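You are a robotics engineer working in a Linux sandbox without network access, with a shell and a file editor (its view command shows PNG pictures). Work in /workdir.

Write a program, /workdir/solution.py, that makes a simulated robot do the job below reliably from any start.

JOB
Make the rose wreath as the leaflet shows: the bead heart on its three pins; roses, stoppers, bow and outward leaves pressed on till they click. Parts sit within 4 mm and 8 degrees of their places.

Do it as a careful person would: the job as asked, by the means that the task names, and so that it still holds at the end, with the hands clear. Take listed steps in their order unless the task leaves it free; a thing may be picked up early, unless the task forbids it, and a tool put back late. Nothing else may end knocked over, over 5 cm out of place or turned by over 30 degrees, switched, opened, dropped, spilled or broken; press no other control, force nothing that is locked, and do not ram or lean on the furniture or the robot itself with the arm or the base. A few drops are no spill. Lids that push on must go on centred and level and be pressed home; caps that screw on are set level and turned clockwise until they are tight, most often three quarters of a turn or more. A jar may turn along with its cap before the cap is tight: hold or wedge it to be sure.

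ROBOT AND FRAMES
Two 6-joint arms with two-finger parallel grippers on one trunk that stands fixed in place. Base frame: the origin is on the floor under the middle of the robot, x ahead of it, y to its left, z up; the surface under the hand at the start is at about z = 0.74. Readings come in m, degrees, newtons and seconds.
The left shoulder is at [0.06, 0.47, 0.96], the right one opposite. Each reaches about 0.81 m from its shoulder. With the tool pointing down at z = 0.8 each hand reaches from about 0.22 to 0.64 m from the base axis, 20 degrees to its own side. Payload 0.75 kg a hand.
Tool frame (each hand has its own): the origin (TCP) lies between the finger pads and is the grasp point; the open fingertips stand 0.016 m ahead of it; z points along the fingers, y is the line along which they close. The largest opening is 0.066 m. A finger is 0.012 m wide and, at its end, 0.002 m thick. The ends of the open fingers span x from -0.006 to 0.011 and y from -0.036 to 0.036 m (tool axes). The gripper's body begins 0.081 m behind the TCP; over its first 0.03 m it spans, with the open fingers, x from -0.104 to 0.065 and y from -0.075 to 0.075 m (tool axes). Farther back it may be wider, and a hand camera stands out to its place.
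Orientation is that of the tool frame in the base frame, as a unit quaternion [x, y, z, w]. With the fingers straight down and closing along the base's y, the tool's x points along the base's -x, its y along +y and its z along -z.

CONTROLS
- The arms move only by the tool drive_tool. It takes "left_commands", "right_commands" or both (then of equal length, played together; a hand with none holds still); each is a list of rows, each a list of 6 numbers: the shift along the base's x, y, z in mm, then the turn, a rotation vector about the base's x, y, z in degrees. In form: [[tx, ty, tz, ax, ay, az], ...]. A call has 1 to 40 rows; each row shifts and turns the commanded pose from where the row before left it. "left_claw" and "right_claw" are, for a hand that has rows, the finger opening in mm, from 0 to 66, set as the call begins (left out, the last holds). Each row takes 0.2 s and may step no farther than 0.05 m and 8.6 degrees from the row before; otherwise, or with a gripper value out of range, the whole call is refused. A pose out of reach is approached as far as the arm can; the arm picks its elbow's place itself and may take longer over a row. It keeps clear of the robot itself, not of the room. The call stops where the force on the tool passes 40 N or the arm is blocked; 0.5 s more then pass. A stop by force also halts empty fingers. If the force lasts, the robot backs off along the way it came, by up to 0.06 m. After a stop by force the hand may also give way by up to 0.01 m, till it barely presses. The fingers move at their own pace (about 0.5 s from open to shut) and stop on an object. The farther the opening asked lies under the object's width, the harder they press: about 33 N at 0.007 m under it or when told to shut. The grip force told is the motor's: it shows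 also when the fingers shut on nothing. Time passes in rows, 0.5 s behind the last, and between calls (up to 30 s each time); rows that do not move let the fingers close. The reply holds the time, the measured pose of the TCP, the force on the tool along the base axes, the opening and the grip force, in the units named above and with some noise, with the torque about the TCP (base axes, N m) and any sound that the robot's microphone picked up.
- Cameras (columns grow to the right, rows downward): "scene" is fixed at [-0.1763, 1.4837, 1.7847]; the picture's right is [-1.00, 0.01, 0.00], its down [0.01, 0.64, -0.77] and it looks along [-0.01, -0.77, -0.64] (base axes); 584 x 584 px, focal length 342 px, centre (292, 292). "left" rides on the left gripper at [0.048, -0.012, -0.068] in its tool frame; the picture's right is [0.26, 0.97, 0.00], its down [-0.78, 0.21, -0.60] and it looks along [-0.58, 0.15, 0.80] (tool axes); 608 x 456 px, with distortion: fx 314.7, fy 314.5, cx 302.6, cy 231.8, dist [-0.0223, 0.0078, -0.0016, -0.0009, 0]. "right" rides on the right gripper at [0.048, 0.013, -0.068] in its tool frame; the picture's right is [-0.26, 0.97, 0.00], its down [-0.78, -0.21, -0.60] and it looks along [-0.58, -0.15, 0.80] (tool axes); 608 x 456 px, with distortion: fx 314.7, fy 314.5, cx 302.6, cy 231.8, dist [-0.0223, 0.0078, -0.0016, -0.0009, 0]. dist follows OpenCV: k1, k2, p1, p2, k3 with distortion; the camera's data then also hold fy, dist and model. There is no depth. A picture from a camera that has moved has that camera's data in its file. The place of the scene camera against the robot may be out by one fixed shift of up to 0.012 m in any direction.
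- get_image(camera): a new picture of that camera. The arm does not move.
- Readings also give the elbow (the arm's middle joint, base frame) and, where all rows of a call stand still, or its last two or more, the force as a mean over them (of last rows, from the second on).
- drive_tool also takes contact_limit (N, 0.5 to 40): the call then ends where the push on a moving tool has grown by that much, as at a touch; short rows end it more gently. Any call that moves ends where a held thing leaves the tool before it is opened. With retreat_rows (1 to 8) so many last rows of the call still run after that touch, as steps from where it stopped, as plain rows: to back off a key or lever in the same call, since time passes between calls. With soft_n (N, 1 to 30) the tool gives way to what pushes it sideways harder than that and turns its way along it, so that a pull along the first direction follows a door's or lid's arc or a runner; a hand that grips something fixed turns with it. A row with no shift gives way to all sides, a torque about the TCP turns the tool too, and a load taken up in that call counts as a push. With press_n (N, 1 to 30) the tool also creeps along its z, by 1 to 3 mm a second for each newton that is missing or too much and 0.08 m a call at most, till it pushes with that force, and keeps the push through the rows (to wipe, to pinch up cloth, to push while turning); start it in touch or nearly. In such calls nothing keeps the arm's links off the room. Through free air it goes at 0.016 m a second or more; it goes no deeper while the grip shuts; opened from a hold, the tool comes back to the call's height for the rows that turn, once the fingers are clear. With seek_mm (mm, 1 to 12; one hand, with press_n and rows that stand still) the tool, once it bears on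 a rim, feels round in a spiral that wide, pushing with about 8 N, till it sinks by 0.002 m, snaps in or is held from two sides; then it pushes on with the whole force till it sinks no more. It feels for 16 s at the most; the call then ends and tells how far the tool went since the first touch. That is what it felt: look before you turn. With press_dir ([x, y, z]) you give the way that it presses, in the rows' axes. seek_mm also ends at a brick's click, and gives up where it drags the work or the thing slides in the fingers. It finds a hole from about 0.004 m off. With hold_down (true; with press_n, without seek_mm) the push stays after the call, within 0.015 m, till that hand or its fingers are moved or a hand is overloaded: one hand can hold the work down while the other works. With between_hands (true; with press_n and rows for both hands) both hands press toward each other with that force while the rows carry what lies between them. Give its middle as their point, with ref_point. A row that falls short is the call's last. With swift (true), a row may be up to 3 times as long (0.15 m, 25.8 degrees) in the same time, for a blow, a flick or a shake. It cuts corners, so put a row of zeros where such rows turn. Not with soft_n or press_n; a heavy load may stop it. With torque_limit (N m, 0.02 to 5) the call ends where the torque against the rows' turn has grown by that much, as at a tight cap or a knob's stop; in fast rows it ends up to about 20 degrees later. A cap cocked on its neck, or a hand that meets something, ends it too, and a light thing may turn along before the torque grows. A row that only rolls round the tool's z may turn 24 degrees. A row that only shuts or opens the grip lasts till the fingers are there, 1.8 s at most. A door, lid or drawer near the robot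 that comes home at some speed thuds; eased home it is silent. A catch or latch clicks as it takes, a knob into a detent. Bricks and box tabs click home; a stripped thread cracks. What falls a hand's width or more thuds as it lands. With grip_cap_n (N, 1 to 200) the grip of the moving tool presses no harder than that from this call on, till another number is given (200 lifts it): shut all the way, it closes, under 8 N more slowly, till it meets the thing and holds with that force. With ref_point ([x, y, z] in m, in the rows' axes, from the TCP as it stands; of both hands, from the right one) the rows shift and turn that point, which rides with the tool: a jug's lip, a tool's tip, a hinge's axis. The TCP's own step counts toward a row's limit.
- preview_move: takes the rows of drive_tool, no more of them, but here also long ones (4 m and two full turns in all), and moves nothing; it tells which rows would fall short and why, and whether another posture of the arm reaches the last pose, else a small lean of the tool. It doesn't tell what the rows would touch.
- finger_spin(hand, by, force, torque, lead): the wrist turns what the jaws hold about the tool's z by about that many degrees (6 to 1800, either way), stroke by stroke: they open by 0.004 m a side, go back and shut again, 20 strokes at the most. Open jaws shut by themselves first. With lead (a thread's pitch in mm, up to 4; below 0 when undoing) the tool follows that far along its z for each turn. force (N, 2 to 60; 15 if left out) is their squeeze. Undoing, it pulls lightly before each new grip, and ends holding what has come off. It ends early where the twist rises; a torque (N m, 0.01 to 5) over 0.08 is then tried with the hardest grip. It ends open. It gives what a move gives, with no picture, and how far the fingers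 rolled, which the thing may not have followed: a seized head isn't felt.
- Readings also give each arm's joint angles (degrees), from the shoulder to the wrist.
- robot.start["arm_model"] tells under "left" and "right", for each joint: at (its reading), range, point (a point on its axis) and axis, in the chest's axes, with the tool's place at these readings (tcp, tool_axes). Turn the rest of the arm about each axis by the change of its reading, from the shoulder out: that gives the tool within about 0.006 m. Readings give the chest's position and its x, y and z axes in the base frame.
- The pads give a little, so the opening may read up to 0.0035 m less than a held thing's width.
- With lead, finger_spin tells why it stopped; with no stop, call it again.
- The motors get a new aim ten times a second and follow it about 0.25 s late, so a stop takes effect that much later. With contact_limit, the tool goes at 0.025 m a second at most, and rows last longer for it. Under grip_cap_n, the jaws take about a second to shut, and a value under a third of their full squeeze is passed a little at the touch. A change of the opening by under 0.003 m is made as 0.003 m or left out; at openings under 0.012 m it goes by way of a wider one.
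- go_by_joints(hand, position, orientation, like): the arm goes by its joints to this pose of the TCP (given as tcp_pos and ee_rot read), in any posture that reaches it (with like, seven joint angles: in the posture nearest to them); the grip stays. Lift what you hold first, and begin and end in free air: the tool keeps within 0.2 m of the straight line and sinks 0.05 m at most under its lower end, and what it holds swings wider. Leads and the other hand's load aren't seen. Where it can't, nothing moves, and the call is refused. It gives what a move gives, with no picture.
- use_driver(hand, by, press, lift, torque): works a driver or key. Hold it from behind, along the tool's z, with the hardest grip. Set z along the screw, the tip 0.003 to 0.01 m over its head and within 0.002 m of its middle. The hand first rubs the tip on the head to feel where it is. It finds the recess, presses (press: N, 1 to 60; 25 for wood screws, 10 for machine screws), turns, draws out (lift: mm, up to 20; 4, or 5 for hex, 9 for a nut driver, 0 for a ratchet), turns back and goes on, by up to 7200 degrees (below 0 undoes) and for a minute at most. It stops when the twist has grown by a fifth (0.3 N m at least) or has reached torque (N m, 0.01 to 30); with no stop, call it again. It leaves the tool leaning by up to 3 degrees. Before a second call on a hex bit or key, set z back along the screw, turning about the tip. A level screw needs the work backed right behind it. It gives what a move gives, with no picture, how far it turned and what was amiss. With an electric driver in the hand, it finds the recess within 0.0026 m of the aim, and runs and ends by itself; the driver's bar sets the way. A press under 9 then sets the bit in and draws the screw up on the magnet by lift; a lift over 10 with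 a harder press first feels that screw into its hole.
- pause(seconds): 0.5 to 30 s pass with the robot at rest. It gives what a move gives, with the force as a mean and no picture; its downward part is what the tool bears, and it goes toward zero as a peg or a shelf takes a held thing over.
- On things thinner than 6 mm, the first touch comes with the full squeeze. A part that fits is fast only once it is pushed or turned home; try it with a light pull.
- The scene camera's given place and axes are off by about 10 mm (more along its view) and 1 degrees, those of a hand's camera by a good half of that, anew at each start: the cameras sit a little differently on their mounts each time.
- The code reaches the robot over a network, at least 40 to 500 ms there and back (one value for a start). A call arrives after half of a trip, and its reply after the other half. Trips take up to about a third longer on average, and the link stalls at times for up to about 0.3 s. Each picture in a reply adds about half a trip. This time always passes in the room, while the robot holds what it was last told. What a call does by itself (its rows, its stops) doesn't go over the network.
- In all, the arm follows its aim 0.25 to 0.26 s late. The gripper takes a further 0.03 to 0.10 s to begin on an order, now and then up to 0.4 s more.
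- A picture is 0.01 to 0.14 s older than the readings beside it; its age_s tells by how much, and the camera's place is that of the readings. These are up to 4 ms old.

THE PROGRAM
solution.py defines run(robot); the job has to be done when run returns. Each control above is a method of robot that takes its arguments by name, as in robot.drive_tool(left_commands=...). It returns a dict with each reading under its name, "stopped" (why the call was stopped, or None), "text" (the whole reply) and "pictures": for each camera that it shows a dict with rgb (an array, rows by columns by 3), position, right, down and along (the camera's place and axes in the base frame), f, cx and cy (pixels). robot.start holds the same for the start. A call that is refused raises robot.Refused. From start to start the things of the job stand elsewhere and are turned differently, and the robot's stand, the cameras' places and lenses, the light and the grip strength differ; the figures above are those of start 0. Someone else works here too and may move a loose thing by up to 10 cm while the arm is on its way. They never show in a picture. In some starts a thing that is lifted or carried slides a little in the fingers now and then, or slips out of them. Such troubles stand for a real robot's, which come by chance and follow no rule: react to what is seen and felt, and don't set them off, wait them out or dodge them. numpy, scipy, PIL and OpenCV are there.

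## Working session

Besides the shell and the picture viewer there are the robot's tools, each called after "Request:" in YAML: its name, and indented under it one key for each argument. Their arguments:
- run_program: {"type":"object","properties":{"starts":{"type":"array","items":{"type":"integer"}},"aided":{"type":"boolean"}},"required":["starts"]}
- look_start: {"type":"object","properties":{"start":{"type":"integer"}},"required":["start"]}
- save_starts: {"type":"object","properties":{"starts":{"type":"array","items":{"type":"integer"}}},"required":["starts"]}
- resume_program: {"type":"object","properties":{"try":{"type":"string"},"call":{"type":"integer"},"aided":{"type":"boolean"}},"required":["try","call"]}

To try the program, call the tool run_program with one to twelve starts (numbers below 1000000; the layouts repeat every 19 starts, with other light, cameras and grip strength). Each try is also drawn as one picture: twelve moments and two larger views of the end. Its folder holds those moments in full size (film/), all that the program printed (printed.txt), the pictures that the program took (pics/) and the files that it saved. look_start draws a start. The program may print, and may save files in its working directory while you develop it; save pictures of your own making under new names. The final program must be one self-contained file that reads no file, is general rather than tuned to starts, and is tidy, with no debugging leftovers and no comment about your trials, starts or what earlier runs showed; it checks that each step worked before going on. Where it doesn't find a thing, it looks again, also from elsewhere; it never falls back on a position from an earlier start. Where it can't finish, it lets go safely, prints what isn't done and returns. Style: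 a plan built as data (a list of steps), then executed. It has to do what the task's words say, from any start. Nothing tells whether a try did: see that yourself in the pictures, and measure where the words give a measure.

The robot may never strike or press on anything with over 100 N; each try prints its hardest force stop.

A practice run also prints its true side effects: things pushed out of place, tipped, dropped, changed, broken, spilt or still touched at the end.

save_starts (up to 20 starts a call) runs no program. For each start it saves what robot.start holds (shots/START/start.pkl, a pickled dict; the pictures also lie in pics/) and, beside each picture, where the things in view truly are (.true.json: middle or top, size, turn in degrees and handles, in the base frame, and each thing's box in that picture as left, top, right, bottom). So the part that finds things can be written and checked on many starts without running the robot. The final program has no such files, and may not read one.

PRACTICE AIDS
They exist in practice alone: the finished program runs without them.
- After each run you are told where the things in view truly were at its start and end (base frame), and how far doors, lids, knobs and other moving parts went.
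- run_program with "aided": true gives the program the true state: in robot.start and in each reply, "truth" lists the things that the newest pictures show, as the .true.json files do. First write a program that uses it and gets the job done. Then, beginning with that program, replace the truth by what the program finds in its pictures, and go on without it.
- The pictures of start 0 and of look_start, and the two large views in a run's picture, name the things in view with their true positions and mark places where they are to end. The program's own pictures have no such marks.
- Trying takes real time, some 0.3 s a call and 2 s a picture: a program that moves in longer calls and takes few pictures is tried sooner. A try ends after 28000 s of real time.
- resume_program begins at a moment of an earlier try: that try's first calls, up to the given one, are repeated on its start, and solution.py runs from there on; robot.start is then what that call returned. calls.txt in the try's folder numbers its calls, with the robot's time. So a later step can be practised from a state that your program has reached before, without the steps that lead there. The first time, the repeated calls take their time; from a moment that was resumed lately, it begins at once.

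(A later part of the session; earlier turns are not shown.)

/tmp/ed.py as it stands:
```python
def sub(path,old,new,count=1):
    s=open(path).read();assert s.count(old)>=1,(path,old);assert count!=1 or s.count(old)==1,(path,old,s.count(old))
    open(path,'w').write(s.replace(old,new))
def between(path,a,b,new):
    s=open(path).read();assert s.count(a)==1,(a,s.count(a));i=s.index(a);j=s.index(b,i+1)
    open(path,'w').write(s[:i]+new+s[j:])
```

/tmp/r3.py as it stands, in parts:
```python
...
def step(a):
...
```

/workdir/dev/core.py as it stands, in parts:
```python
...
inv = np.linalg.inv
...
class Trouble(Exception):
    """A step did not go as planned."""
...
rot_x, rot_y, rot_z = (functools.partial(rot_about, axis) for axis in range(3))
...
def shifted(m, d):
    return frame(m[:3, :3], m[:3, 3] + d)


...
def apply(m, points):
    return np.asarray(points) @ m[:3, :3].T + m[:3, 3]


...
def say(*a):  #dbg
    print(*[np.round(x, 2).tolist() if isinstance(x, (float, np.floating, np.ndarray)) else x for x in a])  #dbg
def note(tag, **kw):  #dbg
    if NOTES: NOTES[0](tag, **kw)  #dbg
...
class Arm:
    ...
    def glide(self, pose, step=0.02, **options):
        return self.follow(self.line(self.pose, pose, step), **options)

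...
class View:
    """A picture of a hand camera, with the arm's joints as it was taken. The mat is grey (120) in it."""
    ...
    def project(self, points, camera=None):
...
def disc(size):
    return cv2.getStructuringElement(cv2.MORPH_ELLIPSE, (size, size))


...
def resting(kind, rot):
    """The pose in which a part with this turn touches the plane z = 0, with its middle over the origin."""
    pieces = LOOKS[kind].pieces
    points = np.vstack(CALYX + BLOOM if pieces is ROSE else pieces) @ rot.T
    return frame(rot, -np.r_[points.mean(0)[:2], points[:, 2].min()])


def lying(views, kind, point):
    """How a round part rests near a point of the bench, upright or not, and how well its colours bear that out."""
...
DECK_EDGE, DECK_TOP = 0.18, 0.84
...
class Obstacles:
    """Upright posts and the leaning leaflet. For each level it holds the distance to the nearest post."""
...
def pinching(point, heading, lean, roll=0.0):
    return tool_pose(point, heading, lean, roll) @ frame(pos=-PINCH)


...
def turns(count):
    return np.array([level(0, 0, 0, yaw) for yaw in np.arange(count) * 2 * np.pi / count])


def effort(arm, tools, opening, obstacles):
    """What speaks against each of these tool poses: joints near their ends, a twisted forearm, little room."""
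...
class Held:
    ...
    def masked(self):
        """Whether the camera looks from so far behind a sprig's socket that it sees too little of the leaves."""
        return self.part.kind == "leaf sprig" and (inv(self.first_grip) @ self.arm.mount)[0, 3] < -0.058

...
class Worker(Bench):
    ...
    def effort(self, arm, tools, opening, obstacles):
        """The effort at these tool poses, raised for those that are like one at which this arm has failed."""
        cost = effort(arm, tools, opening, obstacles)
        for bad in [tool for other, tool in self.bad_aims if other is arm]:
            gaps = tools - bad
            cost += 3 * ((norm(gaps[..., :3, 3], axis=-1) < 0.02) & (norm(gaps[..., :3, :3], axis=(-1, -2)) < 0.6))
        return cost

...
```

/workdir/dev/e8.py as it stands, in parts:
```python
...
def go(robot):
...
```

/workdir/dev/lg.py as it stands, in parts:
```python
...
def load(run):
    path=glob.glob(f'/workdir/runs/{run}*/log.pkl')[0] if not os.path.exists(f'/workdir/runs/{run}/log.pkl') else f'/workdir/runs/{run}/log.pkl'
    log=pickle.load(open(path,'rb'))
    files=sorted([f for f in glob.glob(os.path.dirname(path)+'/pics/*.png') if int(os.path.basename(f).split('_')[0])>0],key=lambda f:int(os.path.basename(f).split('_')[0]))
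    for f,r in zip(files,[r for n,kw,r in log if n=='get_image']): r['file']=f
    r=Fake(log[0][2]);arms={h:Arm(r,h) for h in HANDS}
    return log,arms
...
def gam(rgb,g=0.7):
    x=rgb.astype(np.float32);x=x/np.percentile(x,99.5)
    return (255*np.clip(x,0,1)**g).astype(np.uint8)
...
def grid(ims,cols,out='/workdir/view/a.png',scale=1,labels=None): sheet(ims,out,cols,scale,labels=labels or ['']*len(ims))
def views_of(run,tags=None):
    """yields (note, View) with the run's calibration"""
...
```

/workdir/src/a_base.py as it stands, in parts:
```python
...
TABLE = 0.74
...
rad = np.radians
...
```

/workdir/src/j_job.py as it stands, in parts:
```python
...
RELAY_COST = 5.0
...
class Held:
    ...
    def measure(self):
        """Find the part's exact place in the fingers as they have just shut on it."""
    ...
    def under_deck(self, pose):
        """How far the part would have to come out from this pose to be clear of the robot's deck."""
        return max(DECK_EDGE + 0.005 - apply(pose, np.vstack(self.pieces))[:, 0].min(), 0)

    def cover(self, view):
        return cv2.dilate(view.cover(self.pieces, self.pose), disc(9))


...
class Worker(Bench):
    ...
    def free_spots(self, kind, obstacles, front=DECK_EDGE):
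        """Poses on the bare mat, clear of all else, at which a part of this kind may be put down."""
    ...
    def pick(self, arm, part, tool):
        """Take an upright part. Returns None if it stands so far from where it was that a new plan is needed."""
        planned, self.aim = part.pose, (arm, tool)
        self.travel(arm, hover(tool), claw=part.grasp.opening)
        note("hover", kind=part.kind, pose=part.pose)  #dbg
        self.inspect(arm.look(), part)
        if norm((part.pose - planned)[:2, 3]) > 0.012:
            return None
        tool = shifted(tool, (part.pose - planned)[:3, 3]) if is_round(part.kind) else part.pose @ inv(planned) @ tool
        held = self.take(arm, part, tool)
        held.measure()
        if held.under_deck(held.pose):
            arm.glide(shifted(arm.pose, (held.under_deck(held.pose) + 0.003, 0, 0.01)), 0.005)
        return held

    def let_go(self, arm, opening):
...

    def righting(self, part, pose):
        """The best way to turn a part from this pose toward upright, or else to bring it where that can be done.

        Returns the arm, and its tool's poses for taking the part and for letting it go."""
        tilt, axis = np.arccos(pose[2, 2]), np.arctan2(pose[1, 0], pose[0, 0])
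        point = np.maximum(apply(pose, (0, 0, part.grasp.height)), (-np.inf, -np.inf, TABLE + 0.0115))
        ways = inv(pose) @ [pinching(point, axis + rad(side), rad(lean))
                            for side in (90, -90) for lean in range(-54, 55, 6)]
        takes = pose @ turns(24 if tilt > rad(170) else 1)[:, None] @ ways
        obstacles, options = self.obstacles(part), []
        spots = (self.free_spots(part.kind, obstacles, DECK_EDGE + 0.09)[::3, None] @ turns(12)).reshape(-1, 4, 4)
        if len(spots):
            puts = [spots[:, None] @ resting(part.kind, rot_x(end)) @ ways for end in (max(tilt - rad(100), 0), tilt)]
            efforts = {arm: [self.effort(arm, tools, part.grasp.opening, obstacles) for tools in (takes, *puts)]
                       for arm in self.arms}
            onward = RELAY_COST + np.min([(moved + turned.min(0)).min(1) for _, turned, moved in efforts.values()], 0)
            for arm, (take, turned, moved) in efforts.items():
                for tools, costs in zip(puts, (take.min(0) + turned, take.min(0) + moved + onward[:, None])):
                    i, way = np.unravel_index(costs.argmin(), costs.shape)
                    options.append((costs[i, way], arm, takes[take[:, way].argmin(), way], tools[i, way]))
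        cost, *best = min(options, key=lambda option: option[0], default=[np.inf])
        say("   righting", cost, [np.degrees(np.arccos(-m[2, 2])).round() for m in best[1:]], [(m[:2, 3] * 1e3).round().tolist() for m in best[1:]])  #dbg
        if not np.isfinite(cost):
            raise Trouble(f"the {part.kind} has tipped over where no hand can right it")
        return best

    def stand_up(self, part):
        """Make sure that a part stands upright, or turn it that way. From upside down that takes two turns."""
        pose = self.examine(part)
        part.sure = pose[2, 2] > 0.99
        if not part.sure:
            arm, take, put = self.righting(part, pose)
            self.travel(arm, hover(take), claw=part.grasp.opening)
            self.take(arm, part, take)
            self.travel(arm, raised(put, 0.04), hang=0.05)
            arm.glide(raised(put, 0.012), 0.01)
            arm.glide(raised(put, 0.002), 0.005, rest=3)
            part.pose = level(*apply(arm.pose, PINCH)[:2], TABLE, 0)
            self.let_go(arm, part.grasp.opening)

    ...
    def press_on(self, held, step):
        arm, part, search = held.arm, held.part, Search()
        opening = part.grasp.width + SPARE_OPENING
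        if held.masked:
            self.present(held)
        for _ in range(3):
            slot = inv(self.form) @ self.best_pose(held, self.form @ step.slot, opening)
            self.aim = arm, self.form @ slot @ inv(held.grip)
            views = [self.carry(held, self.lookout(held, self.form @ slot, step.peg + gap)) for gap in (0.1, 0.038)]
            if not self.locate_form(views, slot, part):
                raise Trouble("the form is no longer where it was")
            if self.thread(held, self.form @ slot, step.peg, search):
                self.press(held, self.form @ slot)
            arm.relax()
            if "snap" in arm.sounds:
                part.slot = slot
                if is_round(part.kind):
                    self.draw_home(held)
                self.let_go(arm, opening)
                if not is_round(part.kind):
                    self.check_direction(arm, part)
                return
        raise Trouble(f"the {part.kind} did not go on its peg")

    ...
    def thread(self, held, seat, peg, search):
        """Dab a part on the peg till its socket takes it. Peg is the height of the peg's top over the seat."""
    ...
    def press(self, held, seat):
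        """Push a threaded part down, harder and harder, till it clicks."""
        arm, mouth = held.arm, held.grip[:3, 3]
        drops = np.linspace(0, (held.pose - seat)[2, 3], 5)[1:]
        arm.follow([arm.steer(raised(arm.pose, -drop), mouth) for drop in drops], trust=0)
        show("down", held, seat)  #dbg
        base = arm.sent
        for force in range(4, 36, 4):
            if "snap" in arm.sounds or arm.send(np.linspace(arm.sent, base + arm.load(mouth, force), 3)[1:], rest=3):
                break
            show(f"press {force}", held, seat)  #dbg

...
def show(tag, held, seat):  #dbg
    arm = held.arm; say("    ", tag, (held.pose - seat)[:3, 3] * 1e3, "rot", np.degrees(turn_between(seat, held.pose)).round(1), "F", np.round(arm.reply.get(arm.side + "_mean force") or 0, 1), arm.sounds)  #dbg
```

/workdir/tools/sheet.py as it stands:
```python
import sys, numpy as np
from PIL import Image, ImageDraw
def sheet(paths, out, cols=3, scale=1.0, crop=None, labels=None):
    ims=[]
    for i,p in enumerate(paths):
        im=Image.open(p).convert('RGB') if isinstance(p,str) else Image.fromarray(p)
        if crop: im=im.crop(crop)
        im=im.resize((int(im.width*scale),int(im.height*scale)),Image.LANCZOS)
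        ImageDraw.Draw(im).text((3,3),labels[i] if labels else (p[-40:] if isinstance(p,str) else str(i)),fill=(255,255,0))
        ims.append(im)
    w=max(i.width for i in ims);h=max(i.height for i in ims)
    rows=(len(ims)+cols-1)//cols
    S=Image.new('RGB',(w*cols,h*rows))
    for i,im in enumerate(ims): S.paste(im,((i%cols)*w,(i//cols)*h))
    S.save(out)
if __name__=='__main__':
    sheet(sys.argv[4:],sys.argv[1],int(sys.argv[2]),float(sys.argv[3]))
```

View /workdir/view/a.png

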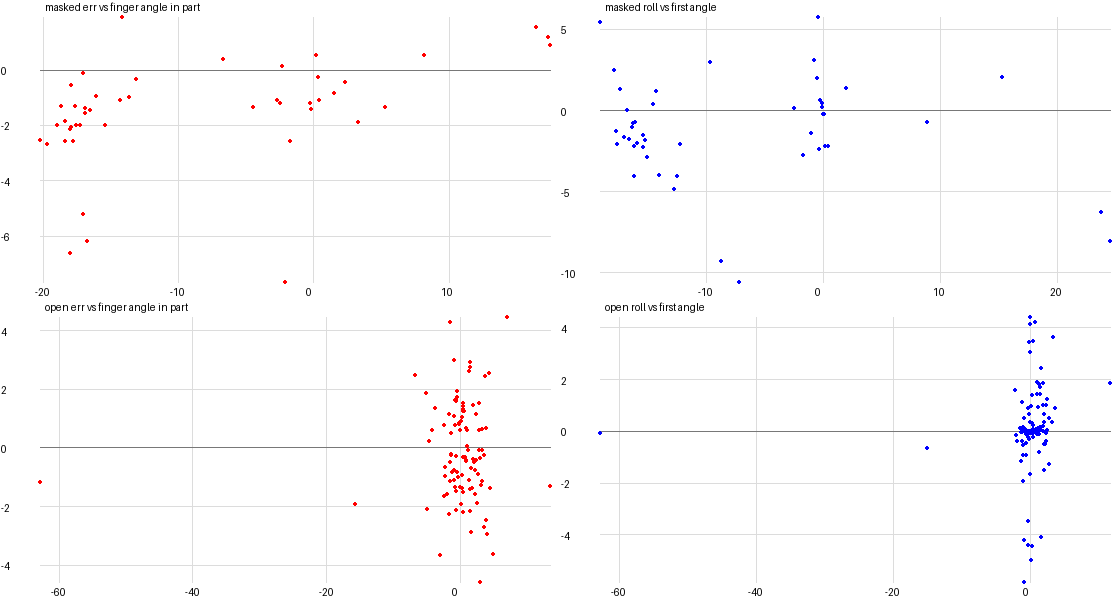

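```bash
cd /workdir && cat > /tmp/leaf6.py <<'E'
import sys;sys.path.insert(0,'/workdir/dev')
from lg import *
R=pickle.load(open('/tmp/masked.pkl','rb'));rows=pickle.load(open('/tmp/leafrows.pkl','rb'))
ims=[];labels=[]
for run in ('022_start43','024_start62','026_start81','026_start83','026_start80','026_start86'):
    c=[c for c in R if c['run']==run and c['left'].note['slot'][1,3]<-0.05 and c['left'].note['slot'][0,3]>0.1][-1]
    r=[r for r in rows if r['run']==run and r['slot']=='[140.7, -97.9]'][0]
    for k,w in enumerate((c['shut'],*c['carried'][-2:])):
        u=w.project(apply(w.tool@r['grip'],(0.012,0,0.012))).astype(int)
        im=gam(w.rgb,0.55)[u[1]-45:u[1]+45,u[0]-45:u[0]+45]
        ims.append(cv2.resize(im,(200,200),interpolation=cv2.INTER_CUBIC));labels.append(f"{run[9:]} {k} e{r['err']:.1f}")
grid(ims,6,labels=labels)
E
python3 /tmp/leaf6.py
```

```text
(no output)
```

View /workdir/view/a.png

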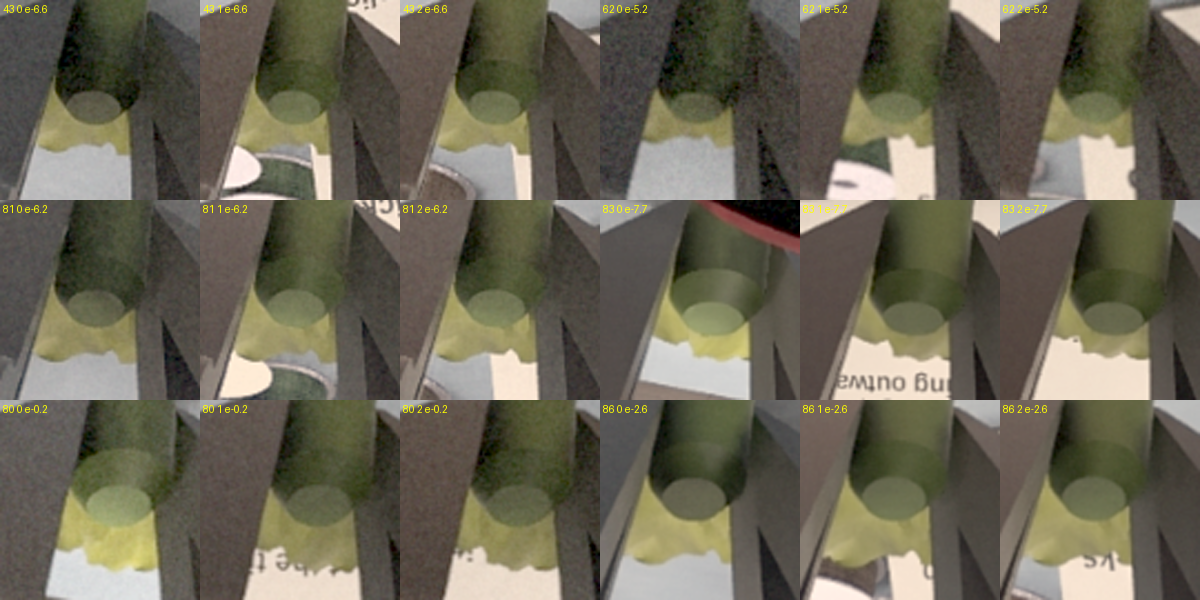

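```bash
cd /workdir && cat > /tmp/r82.py <<'E'
import sys;sys.path.insert(0,'/workdir/dev')
from lg import *
vs,arms,form=views_of('026_start82',['examine'])
pose,score=lying(vs[:2],'red rose',np.array([0.198,-0.3,TABLE]))
print(pose,score,apply(pose,(0,0,0.026)),apply(pose,(0,0,0.021)))
ob=Obstacles([],None)
for x,y in [(0.2,-0.295),(0.195,-0.295),(0.19,-0.295),(0.2,-0.15),(0.2,-0.4),(0.2,-0.5),(0.2,-0.03)]:
  for h,a in arms.items():
    H=range(0,360,15);L=range(-54,55,6)
    T=np.array([[pinching((x,y,TABLE+0.024),rad(hh),rad(l)) for l in L] for hh in H])
    c=effort(a,T,0.06,ob)
    if np.isfinite(c).any():
        idx=np.argsort(c.ravel())[:6]
        print(x,y,h,np.isfinite(c).sum(),[(H[i//len(L)],L[i%len(L)],round(c.ravel()[i],1)) for i in idx if np.isfinite(c.ravel()[i])])
    else: print(x,y,h,'none')
E
python3 /tmp/r82.py; grep -n "def tool_pose" -A8 src/a_base.py
```

```text
[[ 0.4384 -0.422   0.7936  0.1745]
 [ 0.8988  0.2058 -0.3871 -0.2855]
 [ 0.      0.8829  0.4695  0.7493]
 [ 0.      0.      0.      1.    ]] 0.7445900716611653 [ 0.1951 -0.2955  0.7615] [ 0.1911 -0.2936  0.7591]
0.2 -0.295 left none
0.2 -0.295 right 58 [(15, -18, np.float64(0.5)), (15, -24, np.float64(0.6)), (15, -30, np.float64(0.6)), (15, -36, np.float64(0.7)), (15, -42, np.float64(0.7)), (195, 24, np.float64(0.7))]
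0.195 -0.295 left none
0.195 -0.295 right 41 [(15, -18, np.float64(0.8)), (0, -18, np.float64(0.9)), (15, -24, np.float64(1.0)), (0, -24, np.float64(1.1)), (180, 24, np.float64(1.1)), (195, 24, np.float64(1.1))]
0.19 -0.295 left none
0.19 -0.295 right 18 [(0, -18, np.float64(2.4)), (0, -24, np.float64(2.8)), (180, 24, np.float64(2.9)), (0, -30, np.float64(3.2)), (180, 30, np.float64(3.3)), (0, -36, np.float64(3.7))]
0.2 -0.15 left none
0.2 -0.15 right 53 [(15, -18, np.float64(0.7)), (0, -12, np.float64(0.8)), (15, -24, np.float64(0.9)), (195, 24, np.float64(0.9)), (0, -18, np.float64(1.0)), (15, -30, np.float64(1.1))]
0.2 -0.4 left none
0.2 -0.4 right 58 [(15, -18, np.float64(0.1)), (15, -24, np.float64(0.1)), (15, -30, np.float64(0.1)), (15, -36, np.float64(0.1)), (15, -42, np.float64(0.1)), (15, -48, np.float64(0.1))]
0.2 -0.5 left none
0.2 -0.5 right 41 [(0, -18, np.float64(0.0)), (0, -24, np.float64(0.0)), (0, -30, np.float64(0.0)), (0, -36, np.float64(0.0)), (0, -42, np.float64(0.0)), (0, -48, np.float64(0.0))]
0.2 -0.03 left 33 [(0, -18, np.float64(0.4)), (180, 18, np.float64(0.4)), (15, -18, np.float64(0.6)), (180, 24, np.float64(0.8)), (0, -24, np.float64(0.8)), (15, -24, np.float64(1.1))]
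0.2 -0.03 right 46 [(0, -12, np.float64(0.9)), (0, -18, np.float64(0.9)), (15, -18, np.float64(1.3)), (0, -24, np.float64(1.4)), (180, 24, np.float64(1.4)), (180, 18, np.float64(1.5))]
81:def tool_pose(pos, heading, lean, roll=0.0):
82-    """Fingers down, the camera looking along heading, the fingertips swung that way by lean and sideways by roll."""
83-    return frame(rot_z(heading) @ rot_y(np.pi - lean) @ rot_x(roll), pos)
84-
85-
86-def box(xs, ys, zs):
87-    """The points of a grid, from millimetres."""
88-    return np.array(list(itertools.product(xs, ys, zs))) / 1000
89-
```

```bash
cd /workdir && python3 - <<'E'
import sys
sys.path.insert(0,'/tmp')
from ed import *
p='src/j_job.py'
between(p,'''    def righting(self, part, pose):''','''    def stand_up(self, part):''','''    def righting(self, part, pose):
        """The best way to turn a part from this pose toward upright, or else to bring it where that can be done.

        Returns the arm, and its tool's poses for taking the part and for letting it go."""
        tilt, axis = np.arccos(pose[2, 2]), np.arctan2(pose[1, 0], pose[0, 0])
        point = np.maximum(apply(pose, (0, 0, part.grasp.height)), (-np.inf, -np.inf, TABLE + 0.0115))
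        ways, any_ways = (inv(pose) @ [pinching(point, axis + rad(side), rad(lean)) for side in sides
                                       for lean in range(-54, 55, 6)] for sides in ((90, -90), range(0, 360, 15)))
        takes = pose @ turns(24 if tilt > rad(170) else 1)[:, None] @ ways
        obstacles, options = self.obstacles(part), []
        cost_of = functools.partial(self.effort, opening=part.grasp.opening, obstacles=obstacles)
        spots = (self.free_spots(part.kind, obstacles, DECK_EDGE + 0.09)[::3, None] @ turns(12)).reshape(-1, 1, 4, 4)
        if len(spots):
            turned, moved = (spots @ resting(part.kind, rot_x(end)) for end in (max(tilt - rad(100), 0), tilt))
            turning = {arm: cost_of(arm, turned @ ways) for arm in self.arms}
            moving = {arm: cost_of(arm, moved @ ways) for arm in self.arms}
            onward = RELAY_COST + np.min([(moving[arm] + turning[arm].min(0)).min(1) for arm in self.arms], 0)
            for arm in self.arms:
                take = cost_of(arm, takes)
                for ends, costs in ((turned, turning[arm]), (moved, moving[arm] + onward[:, None])):
                    i, way = np.unravel_index((take.min(0) + costs).argmin(), costs.shape)
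                    options.append((take[:, way].min() + costs[i, way], arm, takes[take[:, way].argmin(), way],
                                    ends[i, 0] @ ways[way]))
                take = cost_of(arm, pose @ any_ways)  # just to move the part, the fingers may close on it askew
                puts = moved[:, 0] @ any_ways[take.argmin()]
                costs = 2 * RELAY_COST + take.min() + cost_of(arm, puts) + onward
                options.append((costs.min(), arm, pose @ any_ways[take.argmin()], puts[costs.argmin()]))
        cost, *best = min(options, key=lambda option: option[0], default=[np.inf])
        say("   righting", [round(o[0], 1) for o in options], [np.degrees(np.arccos(-m[2, 2])).round() for m in best[1:]], [(m[:2, 3] * 1e3).round().tolist() for m in best[1:]])  #dbg
        if not np.isfinite(cost):
            raise Trouble(f"the {part.kind} has tipped over where no hand can right it")
        return best

''')
sub(p,'''        held = self.take(arm, part, tool)
        held.measure()
        if held.under_deck(held.pose):
            arm.glide(shifted(arm.pose, (held.under_deck(held.pose) + 0.003, 0, 0.01)), 0.005)
        return held
''','''        held = self.take(arm, part, tool)
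        held.measure()
        held.clear_deck()
        return held
''')
sub(p,'''            self.take(arm, part, take)
''','''            self.take(arm, part, take).clear_deck()
''')
sub(p,'''    def cover(self, view):
        return cv2.dilate(view.cover(self.pieces, self.pose), disc(9))
''','''    def clear_deck(self):
        """Draw the part out from under the deck, so that it can be lifted."""
        if self.under_deck(self.pose):
            self.arm.glide(shifted(self.arm.pose, (self.under_deck(self.pose) + 0.003, 0, 0.01)), 0.005)

    def cover(self, view):
        return cv2.dilate(view.cover(self.pieces, self.pose), disc(9))
''')
# debug pictures while a sprig is pressed
sub(p,'''            if self.thread(held, self.form @ slot, step.peg, search):
                self.press(held, self.form @ slot)
''','''            if self.thread(held, self.form @ slot, step.peg, search):
                stage("in", held, self.form @ slot)  #dbg
                self.press(held, self.form @ slot)
                stage("pressed", held, self.form @ slot)  #dbg
''')
sub(p,'''        show("down", held, seat)  #dbg
''','''        show("down", held, seat)  #dbg
        stage("down", held, seat)  #dbg
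''')
open(p,'a').write('''def stage(tag, held, seat):  #dbg
    if held.part.kind == "leaf sprig": note("stage", stage=tag, kind=held.part.kind, grip=held.grip, seat=seat); View(held.arm, held.arm.robot.get_image(camera=held.arm.side)["pictures"][held.arm.side])  #dbg
''')
E
tail -5 src/j_job.py | cut -c1-100; python3 dev/build.py dev/rec.py dev/e8.py; sed -n 30,80p dev/e8.py
```

```text
def show(tag, held, seat):  #dbg
    arm = held.arm; say("    ", tag, (held.pose - seat)[:3, 3] * 1e3, "rot", np.degrees(turn_between
def stage(tag, held, seat):  #dbg
    if held.part.kind == "leaf sprig": note("stage", stage=tag, kind=held.part.kind, grip=held.grip,
                        poses=np.array([frame(pos=s[:3,3]) for s in spots])[:,None]@turns(12)@raised(R,-low+drop)
                        c=effort(arm,poses@ways[k],grasp.opening,obstacles);tot=c.min()+pick[:,k].min()
                        if best is None or tot<best[0]: best=(tot,arm,part,tools[pick[:,k].argmin(),k],poses.reshape(-1,4,4)[c.argmin()],ways[k])
        say('TEST',kind,tilt,drop,best and best[0])
        if best is None or not np.isfinite(best[0]): continue
        _,arm,part,tool,pose,way=best
        held=w.pick(arm,part,tool)
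        if held is None: continue
        goal=pose@way
        w.travel(arm,raised(goal,0.05),hang=0.05);arm.glide(raised(goal,0.012),0.01);arm.glide(raised(goal,0.003),0.005,rest=3)
        say('  at',(arm.pose-goal)[:3,3]*1e3,np.degrees(turn_between(goal,arm.pose)),'q',np.degrees(arm.joints),'lean',np.degrees(np.arccos(-tool[2,2])),np.degrees(np.arccos(-goal[2,2])))
        w.let_go(arm,0.066);part.pose=level(*apply(pose,(0,0,0.02))[:2],TABLE,0);part.used=1
        T=[t for t in w.robot.truth or [] if norm(np.array(t['centre'][:2])-part.pose[:2,3])<0.06];say('  truth',[(t['name'],t['centre'],t['size'],t['yaw']) for t in T],arm.sounds[-8:])
        w.robot.save()
      except Trouble as t:
        say('TROUBLE',str(t));w.free_hands()
def tipping(tests):
    def f():
        c0=Worker.calibrate
        def calibrate(w):
            c0(w);w.survey();tip_tests(w,tests)
        Worker.calibrate=calibrate
    return f
def masked_leaves():
    PLAN[:]=PLAN[15:]
    h0=holds;rng=np.random.default_rng(this_start())
    def h(kind):
        ways,costs=h0(kind)
        if kind=='leaf sprig': costs=costs+8*((ways@[0.0475,0,-0.0678,1])[:,0]>-0.062)
        return ways,costs
    globals()['holds']=h;globals()['RELAY_COST']=25
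    p0=Worker.present
    def present(w,held):
        d=rng.uniform(-8,8);say('   perturb',d);held.first_grip=held.grip=held.rolled=held.first_grip@level(0,0,0,rad(d));p0(w,held)
    Worker.present=present
def only_stoppers(tests):
    def f():
        tipping(tests)();PLAN[:]=PLAN[12:15]
    return f
def staged():
    masked_leaves();PLAN[:]=PLAN[:2]
    s0=show
    def sh(tag,held,seat):
        s0(tag,held,seat);note('stage',name=tag);held.arm.robot.get_image(camera=held.arm.side)
    globals()['show']=sh
    def let_go(w,arm,opening):
        arm.relax();note('stage',name='relaxed');arm.look()
        arm.send([],rest=3,claw=opening);note('stage',name='open');arm.look()
        w.held=None;arm.glide(hover(arm.pose),0.012)
    Worker.let_go=let_go
FORCED={}
```

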